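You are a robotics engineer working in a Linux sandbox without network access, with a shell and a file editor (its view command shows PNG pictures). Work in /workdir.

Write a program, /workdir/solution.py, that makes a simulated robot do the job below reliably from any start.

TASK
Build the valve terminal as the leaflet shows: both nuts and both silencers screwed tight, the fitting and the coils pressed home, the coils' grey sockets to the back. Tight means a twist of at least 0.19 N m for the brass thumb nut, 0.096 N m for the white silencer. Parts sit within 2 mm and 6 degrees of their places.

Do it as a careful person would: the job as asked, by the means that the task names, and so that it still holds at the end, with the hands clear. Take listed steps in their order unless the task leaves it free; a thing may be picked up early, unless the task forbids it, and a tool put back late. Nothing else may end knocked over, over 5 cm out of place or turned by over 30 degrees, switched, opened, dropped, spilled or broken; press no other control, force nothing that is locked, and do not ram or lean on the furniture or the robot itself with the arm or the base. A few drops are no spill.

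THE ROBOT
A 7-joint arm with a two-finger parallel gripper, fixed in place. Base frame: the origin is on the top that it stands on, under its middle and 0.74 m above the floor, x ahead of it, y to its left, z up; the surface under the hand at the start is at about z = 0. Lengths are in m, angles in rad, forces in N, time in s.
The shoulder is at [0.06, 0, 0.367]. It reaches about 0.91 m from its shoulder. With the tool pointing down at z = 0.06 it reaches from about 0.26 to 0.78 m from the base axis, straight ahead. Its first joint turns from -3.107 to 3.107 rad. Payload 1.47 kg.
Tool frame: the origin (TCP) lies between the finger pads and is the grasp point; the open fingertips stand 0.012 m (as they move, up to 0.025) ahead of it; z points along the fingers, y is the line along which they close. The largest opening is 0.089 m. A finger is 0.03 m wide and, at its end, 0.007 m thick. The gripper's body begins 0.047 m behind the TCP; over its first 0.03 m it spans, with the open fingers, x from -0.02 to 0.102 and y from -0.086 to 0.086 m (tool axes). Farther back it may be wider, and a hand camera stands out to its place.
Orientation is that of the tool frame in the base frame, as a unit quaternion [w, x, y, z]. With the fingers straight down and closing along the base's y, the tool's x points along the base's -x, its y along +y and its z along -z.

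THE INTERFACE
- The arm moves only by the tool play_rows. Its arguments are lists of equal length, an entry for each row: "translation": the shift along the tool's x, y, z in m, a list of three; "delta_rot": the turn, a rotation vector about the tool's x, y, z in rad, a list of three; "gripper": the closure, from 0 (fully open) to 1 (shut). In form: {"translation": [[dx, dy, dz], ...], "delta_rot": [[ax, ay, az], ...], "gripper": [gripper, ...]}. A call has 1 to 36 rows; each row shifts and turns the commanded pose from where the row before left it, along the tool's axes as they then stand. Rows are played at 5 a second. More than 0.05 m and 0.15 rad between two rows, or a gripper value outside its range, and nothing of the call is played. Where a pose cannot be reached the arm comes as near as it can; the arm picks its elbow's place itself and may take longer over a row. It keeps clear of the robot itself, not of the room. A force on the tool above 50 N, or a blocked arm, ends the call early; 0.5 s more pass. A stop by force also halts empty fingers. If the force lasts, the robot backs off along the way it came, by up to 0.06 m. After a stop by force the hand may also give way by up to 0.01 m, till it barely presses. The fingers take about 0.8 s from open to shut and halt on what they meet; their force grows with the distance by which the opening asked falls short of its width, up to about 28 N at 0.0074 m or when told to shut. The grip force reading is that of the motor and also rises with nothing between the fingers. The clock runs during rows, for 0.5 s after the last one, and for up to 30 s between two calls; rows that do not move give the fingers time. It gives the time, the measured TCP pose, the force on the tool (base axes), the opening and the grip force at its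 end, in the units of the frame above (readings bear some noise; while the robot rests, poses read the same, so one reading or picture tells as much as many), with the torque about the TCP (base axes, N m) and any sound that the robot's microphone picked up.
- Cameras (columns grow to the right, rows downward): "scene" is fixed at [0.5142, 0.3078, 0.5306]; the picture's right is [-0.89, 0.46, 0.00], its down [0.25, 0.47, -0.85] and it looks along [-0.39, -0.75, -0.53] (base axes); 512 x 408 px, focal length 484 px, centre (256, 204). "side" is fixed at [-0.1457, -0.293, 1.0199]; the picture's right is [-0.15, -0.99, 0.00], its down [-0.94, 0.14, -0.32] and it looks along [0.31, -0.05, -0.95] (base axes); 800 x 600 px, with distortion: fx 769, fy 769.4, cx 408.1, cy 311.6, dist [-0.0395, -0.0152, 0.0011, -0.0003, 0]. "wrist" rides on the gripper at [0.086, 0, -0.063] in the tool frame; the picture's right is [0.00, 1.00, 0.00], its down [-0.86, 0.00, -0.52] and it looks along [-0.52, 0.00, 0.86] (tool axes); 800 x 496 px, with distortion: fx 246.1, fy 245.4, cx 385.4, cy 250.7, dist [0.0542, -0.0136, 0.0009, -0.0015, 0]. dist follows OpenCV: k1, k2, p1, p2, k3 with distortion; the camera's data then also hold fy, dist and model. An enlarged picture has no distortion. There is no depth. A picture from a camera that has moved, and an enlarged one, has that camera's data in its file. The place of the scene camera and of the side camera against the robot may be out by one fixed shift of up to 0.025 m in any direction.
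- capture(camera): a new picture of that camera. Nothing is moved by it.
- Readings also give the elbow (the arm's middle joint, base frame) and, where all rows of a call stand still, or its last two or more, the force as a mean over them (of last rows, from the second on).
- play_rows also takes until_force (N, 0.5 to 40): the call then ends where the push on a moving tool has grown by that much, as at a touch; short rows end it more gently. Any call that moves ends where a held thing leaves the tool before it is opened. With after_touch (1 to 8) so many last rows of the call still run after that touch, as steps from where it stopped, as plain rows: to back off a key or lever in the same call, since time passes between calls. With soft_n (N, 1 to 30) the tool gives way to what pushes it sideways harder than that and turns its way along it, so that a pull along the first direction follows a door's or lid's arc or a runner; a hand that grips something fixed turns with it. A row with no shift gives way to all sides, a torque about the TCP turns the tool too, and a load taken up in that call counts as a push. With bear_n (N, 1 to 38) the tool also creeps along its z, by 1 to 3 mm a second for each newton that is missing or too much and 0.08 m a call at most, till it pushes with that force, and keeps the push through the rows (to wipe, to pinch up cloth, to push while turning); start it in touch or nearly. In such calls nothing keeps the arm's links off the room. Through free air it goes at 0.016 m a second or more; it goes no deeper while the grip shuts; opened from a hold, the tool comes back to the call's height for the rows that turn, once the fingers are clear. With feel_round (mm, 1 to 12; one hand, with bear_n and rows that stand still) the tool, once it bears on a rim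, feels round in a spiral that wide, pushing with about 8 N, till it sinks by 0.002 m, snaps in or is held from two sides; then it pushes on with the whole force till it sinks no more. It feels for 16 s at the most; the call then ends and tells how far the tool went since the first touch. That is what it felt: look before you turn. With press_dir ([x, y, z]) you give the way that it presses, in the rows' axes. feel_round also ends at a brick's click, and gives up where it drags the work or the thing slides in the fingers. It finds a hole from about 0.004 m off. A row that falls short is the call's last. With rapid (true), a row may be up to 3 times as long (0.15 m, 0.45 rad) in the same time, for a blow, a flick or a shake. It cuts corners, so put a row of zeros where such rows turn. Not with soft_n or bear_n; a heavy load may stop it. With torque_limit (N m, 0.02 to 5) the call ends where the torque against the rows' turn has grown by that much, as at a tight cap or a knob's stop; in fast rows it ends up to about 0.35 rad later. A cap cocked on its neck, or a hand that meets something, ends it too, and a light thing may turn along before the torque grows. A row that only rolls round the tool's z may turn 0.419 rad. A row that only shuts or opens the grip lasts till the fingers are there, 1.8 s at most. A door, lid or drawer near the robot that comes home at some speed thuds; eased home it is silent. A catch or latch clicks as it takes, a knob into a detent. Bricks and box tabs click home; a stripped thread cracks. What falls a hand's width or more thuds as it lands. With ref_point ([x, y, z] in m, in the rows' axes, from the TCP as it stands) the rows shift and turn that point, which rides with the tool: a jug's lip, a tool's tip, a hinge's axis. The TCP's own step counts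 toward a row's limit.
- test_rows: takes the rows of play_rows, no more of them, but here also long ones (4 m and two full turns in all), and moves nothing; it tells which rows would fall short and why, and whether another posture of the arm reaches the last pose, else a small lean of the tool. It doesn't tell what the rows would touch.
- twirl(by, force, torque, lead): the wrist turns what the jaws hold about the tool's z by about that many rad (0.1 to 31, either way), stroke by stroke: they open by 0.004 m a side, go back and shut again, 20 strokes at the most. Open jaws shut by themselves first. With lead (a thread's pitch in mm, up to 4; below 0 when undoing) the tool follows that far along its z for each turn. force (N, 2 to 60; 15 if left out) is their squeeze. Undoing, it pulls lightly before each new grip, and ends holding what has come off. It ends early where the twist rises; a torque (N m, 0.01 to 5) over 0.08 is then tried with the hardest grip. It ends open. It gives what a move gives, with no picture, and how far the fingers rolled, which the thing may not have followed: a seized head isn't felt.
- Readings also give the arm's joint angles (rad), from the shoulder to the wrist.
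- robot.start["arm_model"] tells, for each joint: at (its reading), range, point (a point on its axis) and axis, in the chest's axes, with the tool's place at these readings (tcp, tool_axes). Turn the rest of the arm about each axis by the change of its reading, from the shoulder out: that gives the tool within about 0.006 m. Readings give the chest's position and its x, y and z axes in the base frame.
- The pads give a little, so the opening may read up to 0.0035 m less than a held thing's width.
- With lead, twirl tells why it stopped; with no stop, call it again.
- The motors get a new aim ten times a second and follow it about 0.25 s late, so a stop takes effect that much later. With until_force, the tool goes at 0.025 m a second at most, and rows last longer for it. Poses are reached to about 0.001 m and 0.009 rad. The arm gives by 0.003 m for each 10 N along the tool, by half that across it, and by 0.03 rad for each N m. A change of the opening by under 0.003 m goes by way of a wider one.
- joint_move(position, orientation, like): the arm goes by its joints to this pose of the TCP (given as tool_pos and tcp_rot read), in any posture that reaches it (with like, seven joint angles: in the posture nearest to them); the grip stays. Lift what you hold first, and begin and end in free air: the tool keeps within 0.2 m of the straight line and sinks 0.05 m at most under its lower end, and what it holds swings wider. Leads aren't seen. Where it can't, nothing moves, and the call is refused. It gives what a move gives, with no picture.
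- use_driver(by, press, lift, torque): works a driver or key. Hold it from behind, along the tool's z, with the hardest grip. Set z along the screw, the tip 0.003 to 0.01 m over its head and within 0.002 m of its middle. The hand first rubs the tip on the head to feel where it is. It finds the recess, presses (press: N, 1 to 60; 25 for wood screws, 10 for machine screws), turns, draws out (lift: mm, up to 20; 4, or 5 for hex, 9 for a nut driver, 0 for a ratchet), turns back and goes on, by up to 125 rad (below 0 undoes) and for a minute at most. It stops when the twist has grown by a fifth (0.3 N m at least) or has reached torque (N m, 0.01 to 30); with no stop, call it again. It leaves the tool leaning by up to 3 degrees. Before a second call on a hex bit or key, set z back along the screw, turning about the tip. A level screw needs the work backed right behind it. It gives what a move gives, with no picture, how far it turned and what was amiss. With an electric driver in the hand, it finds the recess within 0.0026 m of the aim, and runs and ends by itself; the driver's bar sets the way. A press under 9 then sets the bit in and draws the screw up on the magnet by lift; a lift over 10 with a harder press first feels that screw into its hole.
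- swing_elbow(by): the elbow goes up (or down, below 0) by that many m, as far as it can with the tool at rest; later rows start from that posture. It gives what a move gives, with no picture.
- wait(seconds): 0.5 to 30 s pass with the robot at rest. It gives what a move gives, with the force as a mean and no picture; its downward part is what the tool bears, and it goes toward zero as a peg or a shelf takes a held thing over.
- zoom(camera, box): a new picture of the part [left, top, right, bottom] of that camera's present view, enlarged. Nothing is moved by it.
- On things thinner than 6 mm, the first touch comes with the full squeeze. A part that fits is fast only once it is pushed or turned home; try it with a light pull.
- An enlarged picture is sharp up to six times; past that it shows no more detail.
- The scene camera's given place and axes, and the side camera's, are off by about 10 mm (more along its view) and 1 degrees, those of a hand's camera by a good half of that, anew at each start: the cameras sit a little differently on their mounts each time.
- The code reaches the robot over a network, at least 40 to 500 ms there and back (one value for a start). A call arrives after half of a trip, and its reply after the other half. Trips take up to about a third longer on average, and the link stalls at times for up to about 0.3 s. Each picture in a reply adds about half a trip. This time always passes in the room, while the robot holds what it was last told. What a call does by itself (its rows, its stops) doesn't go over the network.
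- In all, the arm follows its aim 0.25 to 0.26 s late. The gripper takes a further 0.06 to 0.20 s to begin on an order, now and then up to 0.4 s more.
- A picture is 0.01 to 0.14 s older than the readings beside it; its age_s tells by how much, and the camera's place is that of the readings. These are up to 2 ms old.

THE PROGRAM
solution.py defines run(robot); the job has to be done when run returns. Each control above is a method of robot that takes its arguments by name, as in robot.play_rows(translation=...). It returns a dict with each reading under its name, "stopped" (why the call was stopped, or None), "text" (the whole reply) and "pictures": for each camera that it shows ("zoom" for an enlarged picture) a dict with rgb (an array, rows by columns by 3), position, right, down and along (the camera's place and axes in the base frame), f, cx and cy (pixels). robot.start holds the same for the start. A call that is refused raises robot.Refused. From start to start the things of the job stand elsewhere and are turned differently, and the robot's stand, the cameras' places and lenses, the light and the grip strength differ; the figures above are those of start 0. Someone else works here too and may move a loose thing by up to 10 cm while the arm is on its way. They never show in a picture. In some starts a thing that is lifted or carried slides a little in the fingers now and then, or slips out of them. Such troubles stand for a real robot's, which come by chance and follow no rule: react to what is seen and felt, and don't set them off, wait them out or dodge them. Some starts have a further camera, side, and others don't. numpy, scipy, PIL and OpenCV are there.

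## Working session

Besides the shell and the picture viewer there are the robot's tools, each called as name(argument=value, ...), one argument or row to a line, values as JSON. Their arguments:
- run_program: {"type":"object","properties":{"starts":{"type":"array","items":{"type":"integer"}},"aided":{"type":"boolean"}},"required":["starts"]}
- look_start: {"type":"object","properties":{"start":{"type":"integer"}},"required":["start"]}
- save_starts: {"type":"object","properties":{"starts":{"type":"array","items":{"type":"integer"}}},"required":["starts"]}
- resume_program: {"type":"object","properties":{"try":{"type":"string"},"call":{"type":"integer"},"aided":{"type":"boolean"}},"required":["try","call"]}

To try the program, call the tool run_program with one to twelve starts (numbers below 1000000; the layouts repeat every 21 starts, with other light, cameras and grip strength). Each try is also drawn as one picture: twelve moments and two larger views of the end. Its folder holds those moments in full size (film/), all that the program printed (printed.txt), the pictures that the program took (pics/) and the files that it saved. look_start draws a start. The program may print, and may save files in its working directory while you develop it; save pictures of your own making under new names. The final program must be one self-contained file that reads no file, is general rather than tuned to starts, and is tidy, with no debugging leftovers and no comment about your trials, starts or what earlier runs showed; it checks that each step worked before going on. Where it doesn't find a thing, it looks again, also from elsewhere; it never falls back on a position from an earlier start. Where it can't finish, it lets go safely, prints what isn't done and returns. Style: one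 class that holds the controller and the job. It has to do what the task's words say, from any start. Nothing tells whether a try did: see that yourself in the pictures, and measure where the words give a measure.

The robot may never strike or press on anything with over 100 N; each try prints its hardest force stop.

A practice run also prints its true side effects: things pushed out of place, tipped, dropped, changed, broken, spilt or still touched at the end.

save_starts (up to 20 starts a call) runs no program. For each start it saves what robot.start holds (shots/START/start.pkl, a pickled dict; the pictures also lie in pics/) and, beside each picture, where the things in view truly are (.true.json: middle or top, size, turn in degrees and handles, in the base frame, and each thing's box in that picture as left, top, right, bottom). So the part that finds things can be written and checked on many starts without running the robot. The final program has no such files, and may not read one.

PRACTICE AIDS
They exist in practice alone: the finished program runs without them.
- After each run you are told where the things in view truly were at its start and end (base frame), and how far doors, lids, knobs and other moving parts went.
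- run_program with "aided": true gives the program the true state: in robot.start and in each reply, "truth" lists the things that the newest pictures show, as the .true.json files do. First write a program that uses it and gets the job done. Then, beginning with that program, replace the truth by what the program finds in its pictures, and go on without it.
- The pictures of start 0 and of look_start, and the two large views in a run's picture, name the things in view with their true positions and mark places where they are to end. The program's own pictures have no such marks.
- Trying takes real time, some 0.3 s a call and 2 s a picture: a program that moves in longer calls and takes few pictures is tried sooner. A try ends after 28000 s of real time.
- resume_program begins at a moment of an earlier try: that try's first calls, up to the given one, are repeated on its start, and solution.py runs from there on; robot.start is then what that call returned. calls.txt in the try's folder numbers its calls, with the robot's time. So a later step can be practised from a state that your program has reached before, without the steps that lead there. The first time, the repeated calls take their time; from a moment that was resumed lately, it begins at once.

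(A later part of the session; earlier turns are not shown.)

run_program(
  starts=[20,21,24,25,27,28],
)

```text
start 20: the program ran to its end; ended at 1319 s after 620 calls; force stops 0; side effects: none; picture: runs/034_start20/film.png
truly, at the start (base frame, m): green seal plate middle [0.25, 0.045, 0.018], turned -83.0 degrees; blue valve middle [0.448, 0.0, 0.029], turned 164.0 degrees; green seal plate middle [0.256, -0.009, 0.018], turned -83.0 degrees; red valve middle [0.398, 0.105, 0.029], turned -6.0 degrees; green seal plate middle [0.262, -0.063, 0.018], turned -83.0 degrees; yellow valve middle [0.346, -0.215, 0.029], turned 92.0 degrees; clamp bar middle [0.128, -0.256, 0.006], turned -64.0 degrees; black solenoid coil middle [0.333, -0.44, 0.013], turned 32.0 degrees; black solenoid coil middle [0.482, -0.608, 0.013], turned -168.0 degrees; black solenoid coil middle [0.375, -0.5, 0.013], turned -84.0 degrees; brass thumb nut middle [0.311, -0.29, 0.011], turned -106.0 degrees; brass thumb nut middle [0.258, -0.758, 0.011], turned 0.0 degrees; white silencer middle [0.319, -0.622, 0.022], turned -49.0 degrees; white silencer middle [0.412, -0.626, 0.022], turned -22.0 degrees; blue supply fitting middle [0.069, -0.493, 0.014], turned 69.0 degrees; leaflet middle [0.54, -0.314, 0.133], turned -86.0 degrees
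truly, at the end (base frame, m): green seal plate middle [0.25, -0.331, 0.032], turned 90.0 degrees; blue valve middle [0.25, -0.254, 0.062], turned -89.0 degrees; green seal plate middle [0.25, -0.293, 0.032], turned -90.0 degrees; red valve middle [0.25, -0.292, 0.062], turned -90.0 degrees; green seal plate middle [0.249, -0.254, 0.032], turned -90.0 degrees; yellow valve middle [0.25, -0.331, 0.062], turned -90.0 degrees; clamp bar middle [0.238, -0.292, 0.069], turned -90.0 degrees; black solenoid coil middle [0.271, -0.254, 0.076], turned -90.0 degrees; black solenoid coil middle [0.271, -0.331, 0.076], turned -90.0 degrees; black solenoid coil middle [0.271, -0.292, 0.076], turned -90.0 degrees; brass thumb nut middle [0.237, -0.227, 0.086], turned -170.0 degrees; brass thumb nut middle [0.237, -0.359, 0.086], turned -16.0 degrees; white silencer middle [0.256, -0.189, 0.045], turned -49.0 degrees; white silencer middle [0.256, -0.397, 0.045], turned -21.0 degrees; blue supply fitting middle [0.271, -0.225, 0.035], turned 160.0 degrees; leaflet middle [0.54, -0.314, 0.133], turned -86.0 degrees
The valve terminal is built.

start 21: the program ran to its end; ended at 1297 s after 614 calls; force stops 0; side effects: none; picture: runs/034_start21/film.png
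truly, at the start (base frame, m): green seal plate middle [0.239, -0.03, 0.018], turned -92.0 degrees; blue valve middle [0.259, -0.215, 0.029], turned 26.0 degrees; green seal plate middle [0.237, -0.084, 0.018], turned -92.0 degrees; red valve middle [0.11, -0.339, 0.029], turned -48.0 degrees; green seal plate middle [0.235, -0.137, 0.018], turned -92.0 degrees; yellow valve middle [0.379, -0.047, 0.029], turned 53.0 degrees; clamp bar middle [0.302, -0.344, 0.006], turned -92.0 degrees; black solenoid coil middle [0.052, -0.396, 0.013], turned 88.0 degrees; black solenoid coil middle [0.353, -0.318, 0.013], turned 76.0 degrees; black solenoid coil middle [0.268, -0.61, 0.013], turned -42.0 degrees; brass thumb nut middle [0.071, -0.512, 0.011], turned 141.0 degrees; brass thumb nut middle [0.194, -0.783, 0.011], turned 69.0 degrees; white silencer middle [0.259, -0.337, 0.022], turned -39.0 degrees; white silencer middle [0.294, -0.473, 0.022], turned 24.0 degrees; blue supply fitting middle [-0.015, -0.595, 0.014], turned -1.0 degrees; fitting holder middle [0.17, -0.598, 0.007], turned -90.0 degrees
truly, at the end (base frame, m): green seal plate middle [0.2, -0.381, 0.032], turned -90.0 degrees; blue valve middle [0.2, -0.304, 0.062], turned -89.0 degrees; green seal plate middle [0.2, -0.342, 0.032], turned -90.0 degrees; red valve middle [0.2, -0.342, 0.062], turned -89.0 degrees; green seal plate middle [0.2, -0.305, 0.032], turned -90.0 degrees; yellow valve middle [0.2, -0.381, 0.062], turned -91.0 degrees; clamp bar middle [0.187, -0.343, 0.069], turned -90.0 degrees; black solenoid coil middle [0.221, -0.304, 0.076], turned -89.0 degrees; black solenoid coil middle [0.221, -0.342, 0.076], turned -90.0 degrees; black solenoid coil middle [0.221, -0.381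, 0.076], turned -90.0 degrees; brass thumb nut middle [0.187, -0.276, 0.086], turned 145.0 degrees; brass thumb nut middle [0.187, -0.408, 0.086], turned 52.0 degrees; white silencer middle [0.206, -0.238, 0.045], turned -103.0 degrees; white silencer middle [0.206, -0.446, 0.045], turned 1.0 degrees; blue supply fitting middle [0.221, -0.274, 0.035], turned 88.0 degrees; leaflet middle [0.498, -0.381, 0.133], turned -93.0 degrees
The valve terminal is built.

start 24: the program ran to its end; ended at 1376 s after 679 calls; force stops 0; side effects: none; picture: runs/034_start24/film.png
truly, at the start (base frame, m): green seal plate middle [0.373, 0.14, 0.018], turned -33.0 degrees; blue valve middle [0.407, -0.204, 0.029], turned 34.0 degrees; green seal plate middle [0.418, 0.11, 0.018], turned -33.0 degrees; red valve middle [0.301, 0.074, 0.029], turned -142.0 degrees; green seal plate middle [0.463, 0.081, 0.018], turned -33.0 degrees; yellow valve middle [0.324, -0.17, 0.029], turned -55.0 degrees; clamp bar middle [0.263, -0.059, 0.006], turned -103.0 degrees; black solenoid coil middle [0.755, -0.342, 0.013], turned 7.0 degrees; black solenoid coil middle [0.621, -0.095, 0.013], turned -176.0 degrees; black solenoid coil middle [0.653, -0.222, 0.013], turned 88.0 degrees; brass thumb nut middle [0.744, -0.24, 0.011], turned -122.0 degrees; brass thumb nut middle [0.52, -0.487, 0.011], turned -169.0 degrees; white silencer middle [0.568, -0.252, 0.026], turned 142.0 degrees; white silencer middle [0.579, -0.159, 0.022], turned -56.0 degrees; blue supply fitting middle [0.492, -0.264, 0.014], turned 74.0 degrees; seal rest middle [0.418, 0.11, 0.008], turned -33.0 degrees
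truly, at the end (base frame, m): green seal plate middle [0.517, -0.162, 0.032], turned -45.0 degrees; blue valve middle [0.463, -0.109, 0.062], turned -44.0 degrees; green seal plate middle [0.49, -0.136, 0.032], turned -45.0 degrees; red valve middle [0.489, -0.136, 0.062], turned -44.0 degrees; green seal plate middle [0.463, -0.109, 0.032], turned -45.0 degrees; yellow valve middle [0.516, -0.163, 0.062], turned -45.0 degrees; clamp bar middle [0.481, -0.145, 0.069], turned -45.0 degrees; black solenoid coil middle [0.531, -0.148, 0.076], turned -45.0 degrees; black solenoid coil middle [0.504, -0.121, 0.076], turned -44.0 degrees; black solenoid coil middle [0.477, -0.094, 0.076], turned -44.0 degrees; brass thumb nut middle [0.434, -0.098, 0.086], turned -139.0 degrees; brass thumb nut middle [0.527, -0.192, 0.086], turned -164.0 degrees; white silencer middle [0.568, -0.205, 0.045], turned 172.0 degrees; white silencer middle [0.42, -0.058, 0.045], turned -129.0 degrees; blue supply fitting middle [0.456, -0.073, 0.035], turned 141.0 degrees; fitting holder middle [0.649, -0.337, 0.007], turned -45.0 degrees
The valve terminal is built.

start 25: the program ran to its end; ended at 1532 s after 673 calls; force stops 0; side effects: none; picture: runs/034_start25/film.png
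truly, at the start (base frame, m): green seal plate middle [0.302, 0.078, 0.018], turned -48.0 degrees; blue valve middle [0.352, -0.236, 0.029], turned 115.0 degrees; green seal plate middle [0.338, 0.038, 0.018], turned -48.0 degrees; red valve middle [0.269, 0.167, 0.029], turned -179.0 degrees; green seal plate middle [0.374, -0.003, 0.018], turned -48.0 degrees; yellow valve middle [0.336, -0.113, 0.029], turned -166.0 degrees; clamp bar middle [0.564, -0.023, 0.006], turned 141.0 degrees; black solenoid coil middle [0.522, -0.343, 0.013], turned -15.0 degrees; black solenoid coil middle [0.492, -0.292, 0.013], turned -8.0 degrees; black solenoid coil middle [0.652, -0.495, 0.013], turned 94.0 degrees; brass thumb nut middle [0.419, -0.278, 0.011], turned -126.0 degrees; brass thumb nut middle [0.632, -0.164, 0.011], turned -99.0 degrees; white silencer middle [0.72, -0.499, 0.022], turned -114.0 degrees; white silencer middle [0.584, -0.402, 0.022], turned 28.0 degrees; blue supply fitting middle [0.594, -0.284, 0.018], turned -82.0 degrees; seal rest middle [0.338, 0.038, 0.008], turned -48.0 degrees
truly, at the end (base frame, m): green seal plate middle [0.552, -0.198, 0.032], turned -45.0 degrees; blue valve middle [0.498, -0.144, 0.062], turned -44.0 degrees; green seal plate middle [0.525, -0.171, 0.032], turned -45.0 degrees; red valve middle [0.526, -0.171, 0.062], turned -45.0 degrees; green seal plate middle [0.498, -0.144, 0.032], turned -45.0 degrees; yellow valve middle [0.553, -0.198, 0.062], turned -45.0 degrees; clamp bar middle [0.516, -0.181, 0.069], turned 135.0 degrees; black solenoid coil middle [0.54, -0.156, 0.076], turned -45.0 degrees; black solenoid coil middle [0.513, -0.129, 0.076], turned -44.0 degrees; black solenoid coil middle [0.567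, -0.183, 0.076], turned -45.0 degrees; brass thumb nut middle [0.563, -0.227, 0.086], turned -120.0 degrees; brass thumb nut middle [0.469, -0.134, 0.086], turned -140.0 degrees; white silencer middle [0.603, -0.241, 0.045], turned -109.0 degrees; white silencer middle [0.456, -0.094, 0.045], turned 31.0 degrees; blue supply fitting middle [0.492, -0.108, 0.035], turned 14.0 degrees; fitting holder middle [0.684, -0.373, 0.007], turned -45.0 degrees
Trouble: the coil is not home.
The valve terminal is built.

start 27: the program ran to its end; ended at 1351 s after 694 calls; force stops 0; side effects: none; picture: runs/034_start27/film.png
truly, at the start (base frame, m): green seal plate middle [0.197, 0.093, 0.018], turned -21.0 degrees; blue valve middle [0.396, 0.005, 0.029], turned -148.0 degrees; green seal plate middle [0.248, 0.074, 0.018], turned -21.0 degrees; red valve middle [0.252, -0.162, 0.029], turned -129.0 degrees; green seal plate middle [0.298, 0.054, 0.018], turned -21.0 degrees; yellow valve middle [0.39, -0.268, 0.029], turned -117.0 degrees; clamp bar middle [0.51, -0.052, 0.006], turned 164.0 degrees; black solenoid coil middle [0.639, -0.174, 0.013], turned 86.0 degrees; black solenoid coil middle [0.509, -0.453, 0.013], turned -69.0 degrees; black solenoid coil middle [0.661, -0.307, 0.013], turned -176.0 degrees; brass thumb nut middle [0.726, -0.448, 0.011], turned -132.0 degrees; brass thumb nut middle [0.479, -0.356, 0.011], turned -84.0 degrees; white silencer middle [0.684, -0.417, 0.022], turned -109.0 degrees; white silencer middle [0.782, -0.333, 0.022], turned -89.0 degrees; blue supply fitting middle [0.616, -0.123, 0.014], turned -101.0 degrees
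truly, at the end (base frame, m): green seal plate middle [0.446, -0.163, 0.032], turned -45.0 degrees; blue valve middle [0.392, -0.109, 0.062], turned -44.0 degrees; green seal plate middle [0.419, -0.136, 0.032], turned -45.0 degrees; red valve middle [0.419, -0.136, 0.062], turned -44.0 degrees; green seal plate middle [0.392, -0.11, 0.032], turned -45.0 degrees; yellow valve middle [0.446, -0.164, 0.062], turned -45.0 degrees; clamp bar middle [0.411, -0.145, 0.069], turned 135.0 degrees; black solenoid coil middle [0.407, -0.094, 0.076], turned -45.0 degrees; black solenoid coil middle [0.461, -0.149, 0.076], turned -45.0 degrees; black solenoid coil middle [0.434, -0.121, 0.076], turned -44.0 degrees; brass thumb nut middle [0.457, -0.192, 0.086], turned -150.0 degrees; brass thumb nut middle [0.363, -0.098, 0.086], turned -78.0 degrees; white silencer middle [0.35, -0.058, 0.045], turned -105.0 degrees; white silencer middle [0.497, -0.205, 0.045], turned -86.0 degrees; blue supply fitting middle [0.386, -0.073, 0.035], turned -56.0 degrees; leaflet middle [0.632, 0.064, 0.133], turned -44.0 degrees
The valve terminal is built.

start 28: the program ran to its end; ended at 1378 s after 701 calls; force stops 0; side effects: none; picture: runs/034_start28/film.png
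truly, at the start (base frame, m): green seal plate middle [0.296, 0.178, 0.018], turned -45.0 degrees; blue valve middle [0.388, -0.13, 0.029], turned 43.0 degrees; green seal plate middle [0.334, 0.14, 0.018], turned -45.0 degrees; red valve middle [0.34, 0.282, 0.029], turned 149.0 degrees; green seal plate middle [0.372, 0.102, 0.018], turned -45.0 degrees; yellow valve middle [0.249, 0.016, 0.029], turned -134.0 degrees; clamp bar middle [0.582, -0.041, 0.006], turned -41.0 degrees; black solenoid coil middle [0.698, -0.456, 0.013], turned -121.0 degrees; black solenoid coil middle [0.635, -0.162, 0.013], turned 68.0 degrees; black solenoid coil middle [0.776, -0.366, 0.013], turned -83.0 degrees; brass thumb nut middle [0.487, -0.067, 0.011], turned -124.0 degrees; brass thumb nut middle [0.409, -0.277, 0.011], turned 62.0 degrees; white silencer middle [0.725, -0.134, 0.022], turned -155.0 degrees; white silencer middle [0.342, -0.189, 0.022], turned -105.0 degrees; blue supply fitting middle [0.769, -0.266, 0.014], turned -67.0 degrees; seal rest middle [0.334, 0.14, 0.008], turned -45.0 degrees
truly, at the end (base frame, m): green seal plate middle [0.481, -0.128, 0.032], turned -45.0 degrees; blue valve middle [0.428, -0.074, 0.062], turned -45.0 degrees; green seal plate middle [0.455, -0.101, 0.032], turned -45.0 degrees; red valve middle [0.454, -0.1, 0.062], turned -44.0 degrees; green seal plate middle [0.428, -0.074, 0.032], turned -45.0 degrees; yellow valve middle [0.481, -0.128, 0.062], turned -44.0 degrees; clamp bar middle [0.445, -0.11, 0.069], turned -45.0 degrees; black solenoid coil middle [0.496, -0.113, 0.076], turned -45.0 degrees; black solenoid coil middle [0.443, -0.059, 0.076], turned -45.0 degrees; black solenoid coil middle [0.469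, -0.085, 0.076], turned -44.0 degrees; brass thumb nut middle [0.398, -0.063, 0.086], turned 151.0 degrees; brass thumb nut middle [0.492, -0.156, 0.086], turned 67.0 degrees; white silencer middle [0.532, -0.17, 0.045], turned -153.0 degrees; white silencer middle [0.385, -0.023, 0.045], turned -102.0 degrees; blue supply fitting middle [0.421, -0.038, 0.035], turned -41.0 degrees; fitting holder middle [0.614, -0.302, 0.007], turned -45.0 degrees
Trouble: the fitting is not where it was.
The valve terminal is built.
```

```bash
cd /workdir && ls runs/034_start20 runs/034_start20/film; tail -4 runs/034_start20/calls.txt | cut -c1-200; cat runs/034_start20/printed.txt; du -sh runs; df -h /workdir | tail -1; grep -n "" runs/034_start25/calls.txt | tail -75 | cut -c1-150 | head -60
```

```text
runs/034_start20:
calls.txt
film
film.png
pics
printed.txt
solution.py

runs/034_start20/film:
00_0s.png
01_38s.png
02_99s.png
03_143s.png
04_207s.png
05_301s.png
06_434s.png
07_599s.png
08_822s.png
09_973s.png
10_1144s.png
11_1319s.png
617 1311.4 s joint_move
618 1317.1 s play_rows
619 1317.9 s play_rows
620 1319.1 s play_rows
The valve terminal is built.
6.2G	runs
/dev/vda        252G  7.8G   74G  10% /
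599:599 1386.6 s play_rows
600:600 1388.3 s play_rows
601:601 1390.3 s joint_move
602:602 1392.1 s play_rows
603:603 1392.4 s zoom
604:604 1393.9 s joint_move
605:605 1395.0 s joint_move
606:606 1396.1 s joint_move
607:607 1397.1 s joint_move
608:608 1398.2 s joint_move
609:609 1402.8 s play_rows
610:610 1406.3 s play_rows
611:611 1408.5 s play_rows
612:612 1409.8 s play_rows
613:613 1410.9 s play_rows
614:614 1411.2 s zoom
615:615 1412.9 s play_rows
616:616 1416.2 s joint_move
617:617 1418.7 s play_rows
618:618 1419.0 s zoom
619:619 1422.7 s play_rows
620:620 1425.0 s joint_move
621:621 1428.2 s play_rows
622:622 1428.6 s zoom
623:623 1429.9 s joint_move
624:624 1431.8 s play_rows
625:625 1432.8 s joint_move
626:626 1434.7 s play_rows
627:627 1436.1 s play_rows
628:628 1437.9 s play_rows
629:629 1443.4 s joint_move
630:630 1445.9 s play_rows
631:631 1446.2 s zoom
632:632 1447.7 s joint_move
633:633 1448.8 s joint_move
634:634 1449.8 s joint_move
635:635 1450.9 s joint_move
636:636 1452.0 s joint_move
637:637 1456.7 s play_rows
638:638 1460.4 s play_rows
639:639 1462.2 s play_rows
640:640 1463.5 s play_rows
641:641 1464.5 s play_rows
642:642 1464.9 s zoom
643:643 1466.6 s play_rows
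644:644 1471.3 s joint_move
645:645 1473.1 s play_rows
646:646 1475.4 s play_rows
647:647 1476.4 s joint_move
648:648 1482.8 s play_rows
649:649 1484.0 s play_rows
650:650 1487.5 s joint_move
651:651 1488.7 s play_rows
652:652 1489.1 s zoom
653:653 1491.4 s joint_move
654:654 1493.4 s joint_move
655:655 1493.8 s zoom
656:656 1495.1 s play_rows
657:657 1497.9 s joint_move
658:658 1500.2 s play_rows
```

View /workdir/runs/034_start20/film.png

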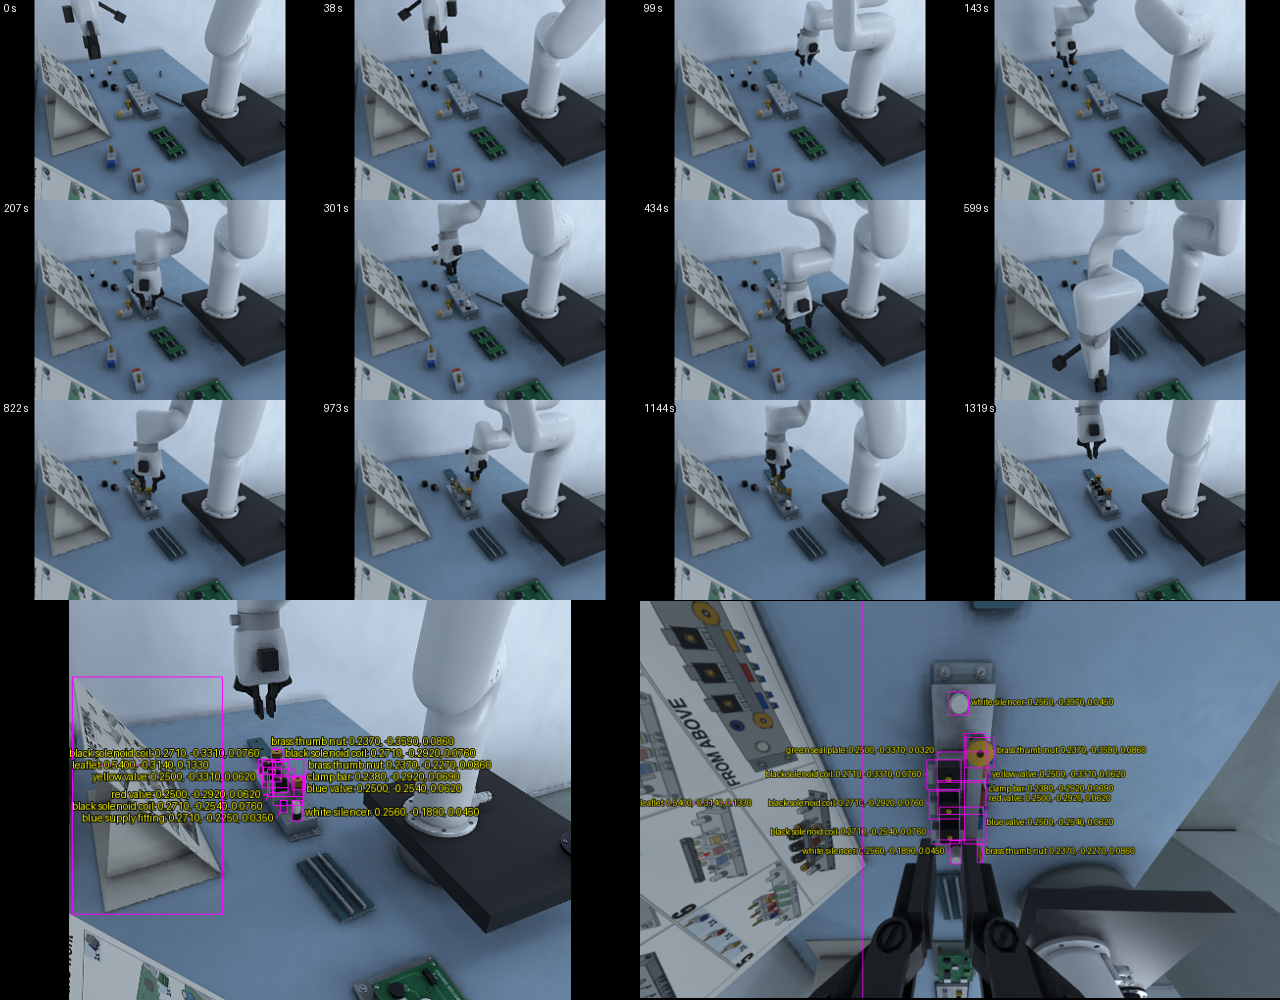

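```bash
cd /workdir && cmp solution.py tmp/final_v1.py && echo same && wc -l solution.py && df -h /workdir /tmp | cat && free -m
```

```text
same
1968 solution.py
Filesystem      Size  Used Avail Use% Mounted on
/dev/vda        252G  7.8G   74G  10% /
/dev/vda        252G  7.8G   74G  10% /
               total        used        free      shared  buff/cache   available
Mem:            3991         372        3504          13         360        3619
Swap:              0           0           0
```

run_program(
  starts=[29,31,32,35,36,37],
)

```text
start 29: the program ran to its end; ended at 1255 s after 605 calls; force stops 0; side effects: none; picture: runs/035_start29/film.png
truly, at the start (base frame, m): green seal plate middle [0.642, 0.302, 0.018], turned -125.0 degrees; blue valve middle [0.764, 0.21, 0.029], turned -120.0 degrees; green seal plate middle [0.612, 0.258, 0.018], turned -125.0 degrees; red valve middle [0.34, 0.124, 0.029], turned 57.0 degrees; green seal plate middle [0.581, 0.213, 0.018], turned -125.0 degrees; yellow valve middle [0.458, -0.04, 0.029], turned 136.0 degrees; clamp bar middle [0.66, 0.122, 0.006], turned -152.0 degrees; black solenoid coil middle [0.315, -0.164, 0.013], turned 123.0 degrees; black solenoid coil middle [0.401, -0.151, 0.013], turned -75.0 degrees; black solenoid coil middle [0.285, 0.102, 0.013], turned 38.0 degrees; brass thumb nut middle [0.529, -0.003, 0.011], turned 98.0 degrees; brass thumb nut middle [0.369, -0.212, 0.011], turned 34.0 degrees; white silencer middle [0.241, -0.326, 0.022], turned -137.0 degrees; white silencer middle [0.45, -0.107, 0.022], turned 100.0 degrees; blue supply fitting middle [0.279, -0.113, 0.014], turned -49.0 degrees; leaflet middle [0.601, -0.196, 0.133], turned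 -136.0 degrees
truly, at the end (base frame, m): green seal plate middle [0.367, 0.013, 0.032], turned 45.0 degrees; blue valve middle [0.421, 0.068, 0.062], turned -135.0 degrees; green seal plate middle [0.394, 0.041, 0.032], turned -135.0 degrees; red valve middle [0.394, 0.041, 0.062], turned -134.0 degrees; green seal plate middle [0.421, 0.068, 0.032], turned -135.0 degrees; yellow valve middle [0.367, 0.014, 0.062], turned -134.0 degrees; clamp bar middle [0.386, 0.05, 0.069], turned -135.0 degrees; black solenoid coil middle [0.436, 0.053, 0.076], turned -135.0 degrees; black solenoid coil middle [0.382, 0.0, 0.076], turned -135.0 degrees; black solenoid coil middle [0.41, 0.026, 0.076], turned -135.0 degrees; brass thumb nut middle [0.432, 0.097, 0.086], turned 103.0 degrees; brass thumb nut middle [0.338, 0.003, 0.086], turned 15.0 degrees; white silencer middle [0.325, -0.037, 0.045], turned -59.0 degrees; white silencer middle [0.472, 0.11, 0.045], turned 148.0 degrees; blue supply fitting middle [0.457, 0.074, 0.035], turned -48.0 degrees; fitting holder middle [0.193, -0.118, 0.007], turned -135.0 degrees
Trouble: the plate slipped out of the fingers.
The valve terminal is built.

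start 31: the program ran to its end; ended at 1396 s after 635 calls; force stops 0; side effects: none; picture: runs/035_start31/film.png
truly, at the start (base frame, m): green seal plate middle [0.272, 0.143, 0.018], turned -73.0 degrees; blue valve middle [0.275, 0.291, 0.029], turned -149.0 degrees; green seal plate middle [0.288, 0.091, 0.018], turned -73.0 degrees; red valve middle [0.252, -0.149, 0.029], turned -15.0 degrees; green seal plate middle [0.304, 0.039, 0.018], turned -73.0 degrees; yellow valve middle [0.341, -0.103, 0.029], turned 40.0 degrees; clamp bar middle [0.418, 0.125, 0.006], turned 132.0 degrees; black solenoid coil middle [0.516, -0.027, 0.013], turned 73.0 degrees; black solenoid coil middle [0.646, -0.198, 0.013], turned -61.0 degrees; black solenoid coil middle [0.478, -0.277, 0.013], turned 111.0 degrees; brass thumb nut middle [0.809, -0.073, 0.011], turned 147.0 degrees; brass thumb nut middle [0.488, -0.363, 0.011], turned -154.0 degrees; white silencer middle [0.727, -0.368, 0.022], turned -36.0 degrees; white silencer middle [0.678, -0.093, 0.022], turned 177.0 degrees; blue supply fitting middle [0.645, -0.128, 0.014], turned 16.0 degrees; fitting holder middle [0.614, -0.302, 0.007], turned -45.0 degrees
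truly, at the end (base frame, m): green seal plate middle [0.481, -0.128, 0.032], turned 135.0 degrees; blue valve middle [0.427, -0.074, 0.062], turned -45.0 degrees; green seal plate middle [0.455, -0.101, 0.032], turned 135.0 degrees; red valve middle [0.454, -0.1, 0.062], turned -45.0 degrees; green seal plate middle [0.428, -0.074, 0.032], turned -45.0 degrees; yellow valve middle [0.481, -0.127, 0.062], turned -44.0 degrees; clamp bar middle [0.446, -0.11, 0.069], turned 135.0 degrees; black solenoid coil middle [0.442, -0.059, 0.076], turned -45.0 degrees; black solenoid coil middle [0.469, -0.085, 0.076], turned -44.0 degrees; black solenoid coil middle [0.496, -0.112, 0.076], turned -45.0 degrees; brass thumb nut middle [0.492, -0.156, 0.086], turned 40.0 degrees; brass thumb nut middle [0.398, -0.063, 0.086], turned -129.0 degrees; white silencer middle [0.532, -0.17, 0.045], turned -34.0 degrees; white silencer middle [0.385, -0.023, 0.045], turned 177.0 degrees; blue supply fitting middle [0.421, -0.038, 0.035], turned 61.0 degrees; fitting holder middle [0.614, -0.302, 0.007], turned -45.0 degrees
Trouble: the bar is not where it was.
The valve terminal is built.

start 32: the program ran to its end; ended at 1478 s after 663 calls; force stops 0; side effects: none; picture: runs/035_start32/film.png
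truly, at the start (base frame, m): green seal plate middle [0.314, 0.035, 0.018], turned -72.0 degrees; blue valve middle [0.061, -0.165, 0.029], turned -53.0 degrees; green seal plate middle [0.331, -0.016, 0.018], turned -72.0 degrees; red valve middle [0.175, -0.162, 0.029], turned -39.0 degrees; green seal plate middle [0.347, -0.067, 0.018], turned -72.0 degrees; yellow valve middle [0.189, -0.048, 0.029], turned 174.0 degrees; clamp bar middle [0.15, -0.319, 0.006], turned -117.0 degrees; black solenoid coil middle [0.428, -0.514, 0.013], turned -76.0 degrees; black solenoid coil middle [0.35, -0.476, 0.013], turned 141.0 degrees; black solenoid coil middle [0.006, -0.509, 0.013], turned 57.0 degrees; brass thumb nut middle [0.375, -0.137, 0.011], turned 78.0 degrees; brass thumb nut middle [0.409, -0.456, 0.011], turned -63.0 degrees; white silencer middle [0.288, -0.561, 0.01], turned -72.0 degrees; white silencer middle [0.327, -0.348, 0.022], turned 1.0 degrees; blue supply fitting middle [0.06, -0.522, 0.014], turned -27.0 degrees; leaflet middle [0.567, -0.287, 0.133], turned -91.0 degrees
truly, at the end (base frame, m): green seal plate middle [0.249, -0.331, 0.032], turned -91.0 degrees; blue valve middle [0.25, -0.254, 0.062], turned -90.0 degrees; green seal plate middle [0.25, -0.292, 0.032], turned -90.0 degrees; red valve middle [0.25, -0.292, 0.062], turned -90.0 degrees; green seal plate middle [0.249, -0.254, 0.032], turned -91.0 degrees; yellow valve middle [0.249, -0.331, 0.062], turned -90.0 degrees; clamp bar middle [0.238, -0.293, 0.069], turned -90.0 degrees; black solenoid coil middle [0.271, -0.292, 0.076], turned -89.0 degrees; black solenoid coil middle [0.271, -0.254, 0.076], turned -90.0 degrees; black solenoid coil middle [0.27, -0.331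, 0.076], turned -90.0 degrees; brass thumb nut middle [0.237, -0.227, 0.086], turned 38.0 degrees; brass thumb nut middle [0.237, -0.359, 0.086], turned -83.0 degrees; white silencer middle [0.256, -0.397, 0.045], turned 141.0 degrees; white silencer middle [0.256, -0.189, 0.045], turned 2.0 degrees; blue supply fitting middle [0.271, -0.225, 0.035], turned 63.0 degrees; fitting holder middle [0.22, -0.565, 0.007], turned -88.0 degrees
Trouble: the blue valve cannot be put on as it sits in the fingers.
The valve terminal is built.

start 35: the program ran to its end; ended at 1320 s after 632 calls; force stops 0; side effects: none; picture: runs/035_start35/film.png
truly, at the start (base frame, m): green seal plate middle [0.325, 0.286, 0.018], turned -68.0 degrees; blue valve middle [0.268, 0.039, 0.029], turned 5.0 degrees; green seal plate middle [0.346, 0.236, 0.018], turned -68.0 degrees; red valve middle [0.225, 0.138, 0.029], turned -82.0 degrees; green seal plate middle [0.366, 0.186, 0.018], turned -68.0 degrees; yellow valve middle [0.419, -0.195, 0.029], turned 99.0 degrees; clamp bar middle [0.295, -0.091, 0.006], turned 121.0 degrees; black solenoid coil middle [0.654, -0.146, 0.013], turned -17.0 degrees; black solenoid coil middle [0.64, -0.213, 0.013], turned -147.0 degrees; black solenoid coil middle [0.448, -0.266, 0.013], turned -169.0 degrees; brass thumb nut middle [0.588, -0.018, 0.011], turned 123.0 degrees; brass thumb nut middle [0.484, 0.081, 0.011], turned -49.0 degrees; white silencer middle [0.682, -0.191, 0.022], turned -109.0 degrees; white silencer middle [0.512, -0.201, 0.015], turned 56.0 degrees; blue supply fitting middle [0.768, -0.296, 0.014], turned 90.0 degrees; leaflet middle [0.687, 0.098, 0.133], turned -48.0 degrees
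truly, at the end (base frame, m): green seal plate middle [0.446, -0.093, 0.032], turned 135.0 degrees; blue valve middle [0.392, -0.038, 0.062], turned -45.0 degrees; green seal plate middle [0.419, -0.065, 0.032], turned 135.0 degrees; red valve middle [0.419, -0.065, 0.062], turned -44.0 degrees; green seal plate middle [0.392, -0.038, 0.032], turned 135.0 degrees; yellow valve middle [0.446, -0.093, 0.062], turned -45.0 degrees; clamp bar middle [0.41, -0.075, 0.069], turned 135.0 degrees; black solenoid coil middle [0.433, -0.05, 0.076], turned -44.0 degrees; black solenoid coil middle [0.461, -0.078, 0.076], turned -45.0 degrees; black solenoid coil middle [0.406, -0.023, 0.076], turned -44.0 degrees; brass thumb nut middle [0.456, -0.121, 0.086], turned 81.0 degrees; brass thumb nut middle [0.363, -0.028, 0.086], turned -89.0 degrees; white silencer middle [0.35, 0.013, 0.045], turned -109.0 degrees; white silencer middle [0.497, -0.135, 0.045], turned 95.0 degrees; blue supply fitting middle [0.386, -0.002, 0.035], turned 23.0 degrees; fitting holder middle [0.578, -0.267, 0.007], turned -45.0 degrees
The valve terminal is built.

start 36: the program ran to its end; ended at 1444 s after 643 calls; force stops 0; side effects: none; picture: runs/035_start36/film.png
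truly, at the start (base frame, m): green seal plate middle [0.228, 0.194, 0.018], turned -56.0 degrees; blue valve middle [0.365, 0.081, 0.029], turned 131.0 degrees; green seal plate middle [0.258, 0.15, 0.018], turned -56.0 degrees; red valve middle [0.218, -0.185, 0.029], turned -163.0 degrees; green seal plate middle [0.288, 0.105, 0.018], turned -56.0 degrees; yellow valve middle [0.29, -0.144, 0.029], turned 174.0 degrees; clamp bar middle [0.483, -0.005, 0.006], turned 122.0 degrees; black solenoid coil middle [0.483, -0.135, 0.013], turned 45.0 degrees; black solenoid coil middle [0.411, -0.052, 0.013], turned 76.0 degrees; black solenoid coil middle [0.405, -0.423, 0.013], turned 114.0 degrees; brass thumb nut middle [0.301, -0.228, 0.011], turned -49.0 degrees; brass thumb nut middle [0.349, -0.292, 0.011], turned -7.0 degrees; white silencer middle [0.768, -0.182, 0.022], turned -58.0 degrees; white silencer middle [0.551, -0.211, 0.022], turned -42.0 degrees; blue supply fitting middle [0.573, -0.125, 0.014], turned -15.0 degrees; leaflet middle [0.568, 0.139, 0.133], turned -46.0 degrees
truly, at the end (base frame, m): green seal plate middle [0.411, -0.128, 0.032], turned 135.0 degrees; blue valve middle [0.357, -0.074, 0.062], turned -44.0 degrees; green seal plate middle [0.383, -0.101, 0.032], turned 135.0 degrees; red valve middle [0.383, -0.101, 0.062], turned -44.0 degrees; green seal plate middle [0.357, -0.074, 0.032], turned -45.0 degrees; yellow valve middle [0.41, -0.128, 0.062], turned -45.0 degrees; clamp bar middle [0.375, -0.11, 0.069], turned 135.0 degrees; black solenoid coil middle [0.371, -0.059, 0.076], turned -44.0 degrees; black solenoid coil middle [0.398, -0.086, 0.076], turned -44.0 degrees; black solenoid coil middle [0.425, -0.113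, 0.076], turned -45.0 degrees; brass thumb nut middle [0.328, -0.063, 0.086], turned -45.0 degrees; brass thumb nut middle [0.421, -0.157, 0.086], turned -4.0 degrees; white silencer middle [0.461, -0.17, 0.045], turned -70.0 degrees; white silencer middle [0.314, -0.023, 0.045], turned -39.0 degrees; blue supply fitting middle [0.35, -0.038, 0.035], turned 41.0 degrees; fitting holder middle [0.543, -0.302, 0.007], turned -45.0 degrees
Trouble: the bar is not where it was.
The valve terminal is built.

start 37: the program ran to its end; ended at 1600 s after 707 calls; force stops 0; side effects: none; picture: runs/035_start37/film.png
truly, at the start (base frame, m): green seal plate middle [0.206, 0.055, 0.018], turned -93.0 degrees; blue valve middle [0.37, 0.075, 0.029], turned -9.0 degrees; green seal plate middle [0.203, 0.001, 0.018], turned -93.0 degrees; red valve middle [0.047, -0.285, 0.029], turned -151.0 degrees; green seal plate middle [0.2, -0.053, 0.018], turned -93.0 degrees; yellow valve middle [0.088, -0.389, 0.029], turned -62.0 degrees; clamp bar middle [0.373, -0.193, 0.006], turned 89.0 degrees; black solenoid coil middle [0.254, -0.669, 0.013], turned 76.0 degrees; black solenoid coil middle [0.309, -0.645, 0.013], turned 136.0 degrees; black solenoid coil middle [0.048, -0.543, 0.013], turned -46.0 degrees; brass thumb nut middle [0.245, -0.468, 0.011], turned -36.0 degrees; brass thumb nut middle [0.296, -0.23, 0.011], turned 166.0 degrees; white silencer middle [0.105, -0.527, 0.022], turned -95.0 degrees; white silencer middle [0.297, -0.524, 0.022], turned 64.0 degrees; blue supply fitting middle [0.295, -0.353, 0.014], turned 97.0 degrees; fitting holder middle [0.17, -0.548, 0.007], turned -90.0 degrees
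truly, at the end (base frame, m): green seal plate middle [0.199, -0.331, 0.032], turned -90.0 degrees; blue valve middle [0.2, -0.254, 0.062], turned -89.0 degrees; green seal plate middle [0.2, -0.292, 0.032], turned -90.0 degrees; red valve middle [0.2, -0.292, 0.062], turned -89.0 degrees; green seal plate middle [0.2, -0.254, 0.032], turned 90.0 degrees; yellow valve middle [0.2, -0.33, 0.062], turned -90.0 degrees; clamp bar middle [0.187, -0.293, 0.069], turned 90.0 degrees; black solenoid coil middle [0.221, -0.33, 0.076], turned -90.0 degrees; black solenoid coil middle [0.221, -0.292, 0.076], turned -89.0 degrees; black solenoid coil middle [0.221, -0.254, 0.076], turned -90.0 degrees; brass thumb nut middle [0.187, -0.227, 0.086], turned -36.0 degrees; brass thumb nut middle [0.187, -0.359, 0.086], turned 125.0 degrees; white silencer middle [0.206, -0.397, 0.045], turned -70.0 degrees; white silencer middle [0.206, -0.189, 0.045], turned 66.0 degrees; blue supply fitting middle [0.221, -0.225, 0.035], turned 143.0 degrees; fitting holder middle [0.17, -0.548, 0.007], turned -90.0 degrees
Trouble: the yellow valve slipped out of the fingers.
Trouble: the coil slipped out of the fingers.
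The valve terminal is built.
```

View /workdir/runs/035_start37/film.png

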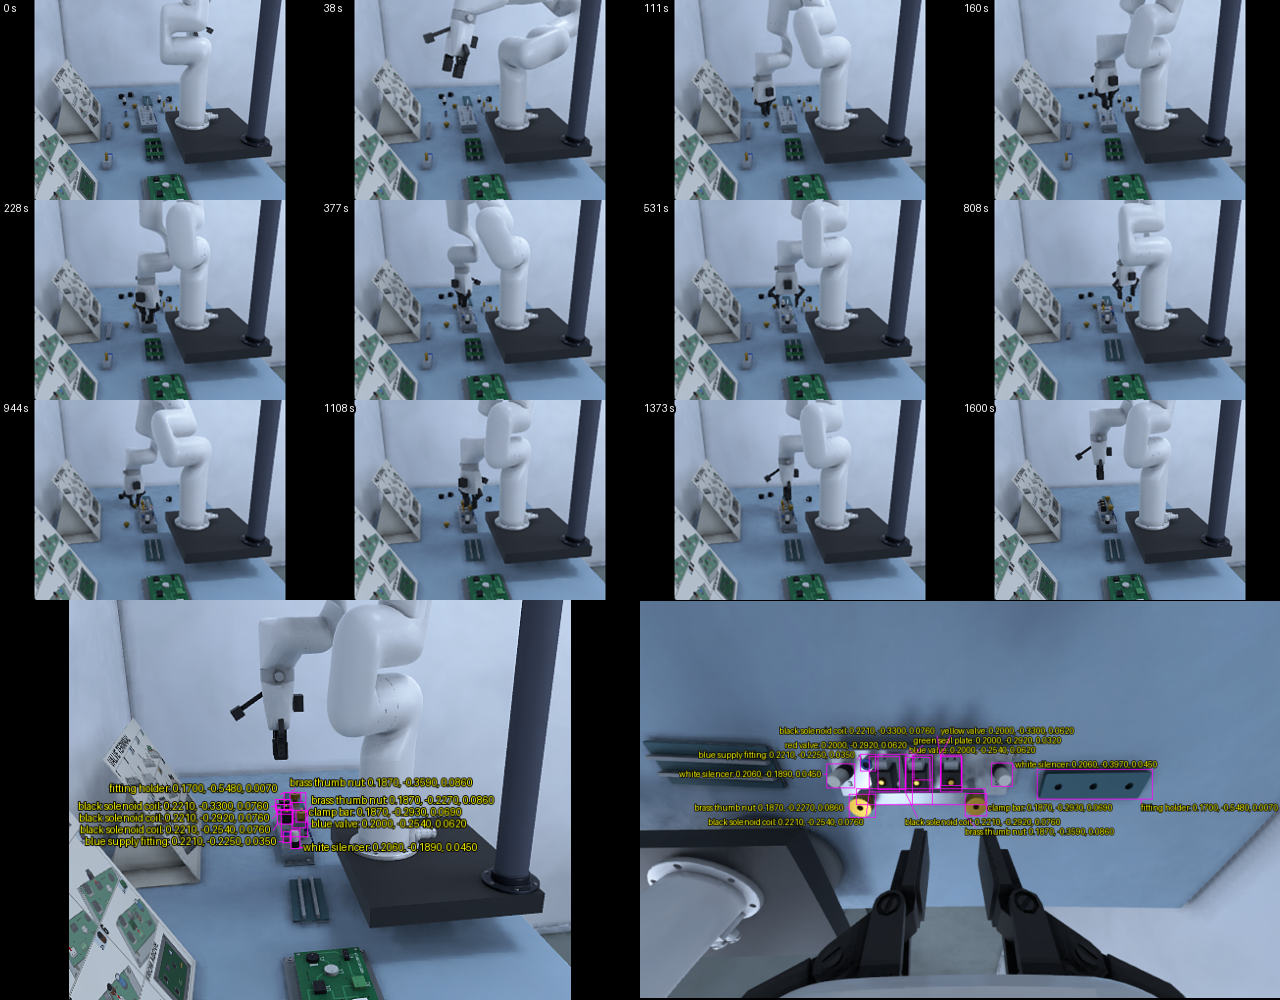

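```bash
cd /workdir && ls runs/035_start37 runs/035_start37/film | head -50; cat tmp/chk.py | head -60; sed -n 1,80p solution.py; grep -n -i "leaflet" solution.py
```

```text
runs/035_start37:
calls.txt
film
film.png
pics
printed.txt
solution.py

runs/035_start37/film:
00_0s.png
01_38s.png
02_111s.png
03_160s.png
04_228s.png
05_377s.png
06_531s.png
07_808s.png
08_944s.png
09_1108s.png
10_1373s.png
11_1600s.png
import sys,glob,re
for f in sorted(glob.glob(f'/workdir/runs/{int(sys.argv[1]):03d}_start*')):
    try: T=open(f+'/trace.txt').read().split('\n')
    except FileNotFoundError: continue
    print(f.split('/')[-1],'|',' | '.join(l[:60] for l in T if re.search('TROUBLE|SHOVE|SLIP|FELT|no route|PRESSED',l))[:900],'| LOC',sum('LOCATE' in l for l in T))
"""Builds the valve terminal with the wrist camera and the force sensor.

Lengths are in mm and poses are 4 x 4 matrices in the base frame. A part's own frame stands on its
foot; the manifold's stands on the table under its middle hole, with x toward port 5 and y to the back.
"""
from functools import lru_cache
from itertools import chain, islice, product
from types import SimpleNamespace as Record

import cv2
import numpy as np
from numpy.linalg import inv, norm
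from scipy.optimize import least_squares
from scipy.spatial import cKDTree
from scipy.spatial.transform import Rotation


# Geometry

SHOULDER = np.array([60., 0])
UP = np.array([0., 0, 1])


def frame(position=(0, 0, 0), turn=(0, 0, 0)):
    pose = np.eye(4)
    pose[:3, :3] = cv2.Rodrigues(np.array(turn, float))[0]
    pose[:3, 3] = position
    return pose


def level(x, y, z=0, yaw=0):
    return frame((x, y, z), (0, 0, yaw))


def hand_frame(position, yaw, pitch=0):
    """Fingers down with the camera toward yaw; pitch swings the fingers toward the camera's side."""
    return level(*position, yaw) @ np.diag([1., -1, -1, 1]) @ frame(turn=(0, pitch, 0))


def raised(pose, by):
    return level(0, 0, by) @ pose


def nudged(pose, step, pivot):
    """The pose shifted by step[:3] and turned by step[3:] about the pivot."""
    return frame(pivot + step[:3], step[3:]) @ frame(-pivot) @ pose


def moved(pose, points):
    return np.asarray(points, float) @ pose[:3, :3].T + pose[:3, 3]


def turn_of(pose):
    return Rotation.from_matrix(pose[:3, :3]).as_rotvec()


def yaw_of(pose):
    return np.arctan2(pose[1, 0], pose[0, 0])


def azimuth_of(point):
    return np.arctan2(point[1] - SHOULDER[1], point[0] - SHOULDER[0])


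def from_shoulder(radius, azimuth):
    return SHOULDER + radius * np.array([np.cos(azimuth), np.sin(azimuth)])


def wrap(angle):
    return (angle + np.pi) % (2 * np.pi) - np.pi


def unit(vectors):
    return vectors / np.maximum(norm(vectors, axis=-1, keepdims=True), 1e-9)


def lattice(*axes):
    return np.stack(np.meshgrid(*axes, indexing='ij'), -1).reshape(-1, len(axes))


225:LEAFLET = [
1051:        What the camera could not name counts as a tall part, and as a leaflet's slope toward the back.
1058:        leaflet = large_patches(clutter[back], 12000) | (depth > 70)
1059:        np.copyto(heights[back], np.minimum(4 + 2.1 * depth, 272), where=leaflet)
1959:        steps = list(LEAFLET)
```

```bash
cd /workdir && sed -n 195,250p solution.py; ls shots | tr '\n' ' '; ls shots/0 shots/0/pics 2>/dev/null; ls tmp | grep -i leaf; cat runs/035_start37/calls.txt | tail -5; for d in runs/034_* runs/035_*; do echo $d $(grep -c twirl $d/calls.txt) $(cmp $d/solution.py solution.py && echo same); done
```

```text
                   for axis, width in ((1, 58), (0, 23)) for bite, by_feel in ((2.5, False), (.8, True))],
                  heights=(39, 35.8, DECK), reversible=True),
    'blue valve': valve('blue'),
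    'red valve': valve('red'),
    'yellow valve': valve('brass'),
    'nut': kind(2, [rod(6.8, 0, 9.7, 'brass'), rod(12.15, 9.7, 21.7, 'brass'), hole(3.25, 21.7), hole(3.25, 0)],
                ('brass', 18, (0, 0, 16), 8), 0, [pinch(1, 24.7, (0, 0, 15.5), 5), pinch(2, 21.3, (0, 0, 10.7), 5)],
                (ON_SIDE, ON_HEAD), heights=(83, 81, 75), push=5, torque=.225),
    'fitting': kind(1, [rod(4.4, 0, 8.6, 'steel'), rod(7.1, 8.6, 25.4, 'steel'), rod(7, 25.4, 28.6, 'blue'),
                        hole(3.8, 28.6)], ('blue', 9, (0, 0, 27), 7), 0,
                    [pinch(1, 15, (0, 0, 18), 5), pinch(2, 28.5, (0, 0, 14.3), 4)], (ON_SIDE,),
                    heights=(DECK, 26.5, 21), push=13, snaps=True),
    'coil': kind(3, [block((-11, 11), (-11.4, 11.4), (0, 26.4), 'black'), hole(5, 26.4), hole(5, 0),
                     block((-8, 8), (11.4, 21.8), (5.4, 21.1), 'grey')], ('black', 20, (0, 0, 16), 10), 360,
                 [pinch(0, 22.6, (0, 0, 19), 5), pinch(1, 33.6, (0, 5.1, 17), 4), pinch(2, 26.3, (0, 0, 13.2), 4),
                  pinch(0, 22.6, (0, 0, 7.4), 5)],
                 (ON_SIDE, ON_FRONT, ON_BACK), heights=(91, 84, 63), snaps=True, reversible=True),
    'silencer': kind(2, [rod(4.65, 0, 7.8, 'black'), rod(9.5, 7.8, 21.5, 'black'), rod(9.1, 21.5, 39.3, 'white'),
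                         rod(9.1, 39.3, 43.4, 'white', taper=.83)],
                     ('white', 15, (0, 0, 36), 10), 0,
                     [pinch(1, 19.7, (0, 0, 16), 4), pinch(2, 43.2, (0, 0, 21.6), 5)], (ON_SIDE,),
                     heights=(DECK, 26.8, 23.3), push=5, torque=.14),
    'bar': kind(1, [block((-78, 78), (-8, 8), (0, 12), 'grey'), hole(3.6, 12, (-66, 0)), hole(3.6, 12, (66, 0))],
                ('grey', 14, (0, 0, 9), 70), 180,
                [pinch(1, 16, (x, 0, 7), 4) for x in (0, -19, 19, -45, 45)]
                + [pinch(2, 12, (x, 0, 6), -2.5) for x in (0, -35, 35, -65, 65)],
                (ON_FRONT,), heights=(83, 77, 63), reversible=True),
}
FURNITURE = ('holder', 'rest')
PARTS = [name for name in KINDS if name not in FURNITURE]
LEAFLET = [
    ('fitting', SUPPLY_PORT),
    *(('silencer', at) for at in EXHAUST_PORTS),
    *(('plate', (x, 0)) for x in STATIONS),
    *((f'{colour} valve', (x, 0)) for colour, x in zip(('blue', 'red', 'yellow'), STATIONS)),
    ('bar', (0, -13)),
    *(('nut', at) for at in STUDS),
    *(('coil', (x, 16)) for x in STATIONS),
]

STAND = [block((-140, 140), (-127, 228), (70, 100), 'black'), rod(100, 0, 70, 'black'),
         rod(66, 100, 450, 'white', (60, 0)), rod(25, 100, 900, 'black', (-100, 190))]
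PALM = [block((-28, 28), (-51, 51), (-100, -46), 'black'), block((-37, 37), (-53, 51), (-175, -100), 'black'),
        block((-57, -28), (-17, 17), (-120, -79), 'black'), block((35, 80), (-12, 12), (-130, -92), 'black'),
        block((73, 102), (-15, 15), (-99, -63), 'black')]


def tip_ahead(gap):
    """How far the fingertips stand ahead of the TCP at this opening."""
    return float(np.interp(gap, (0, 12.6, 22, 40, 62, 88.6), (24.4, 25.2, 25.3, 24.1, 20.7, 12.3)))


@lru_cache(maxsize=None)
def finger_solids(gap):
    """Pad, rib, knuckle and the two links of both fingers, in the tool frame."""
    pieces = ((16.3, 0, 7.5, -42, 0), (9, 7, 13.5, -50, -12), (15, 0, 19, -62, -39),
0 1 10 11 12 13 14 15 16 17 18 19 2 3 4 5 6 7 8 9 shots/0:
pics
start.pkl

shots/0/pics:
000_scene.json
000_scene.png
000_scene.true.json
000_side.json
000_side.png
000_side.true.json
000_wrist.json
000_wrist.png
000_wrist.true.json
703 1595.4 s play_rows
704 1596.8 s play_rows
705 1598.0 s play_rows
706 1598.3 s zoom
707 1600.3 s play_rows
runs/034_start20 51 same
runs/034_start21 51 same
runs/034_start24 50 same
runs/034_start25 50 same
runs/034_start27 50 same
runs/034_start28 50 same
runs/035_start29 50 same
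runs/035_start31 58 same
runs/035_start32 50 same
runs/035_start35 51 same
runs/035_start36 50 same
runs/035_start37 50 same
```

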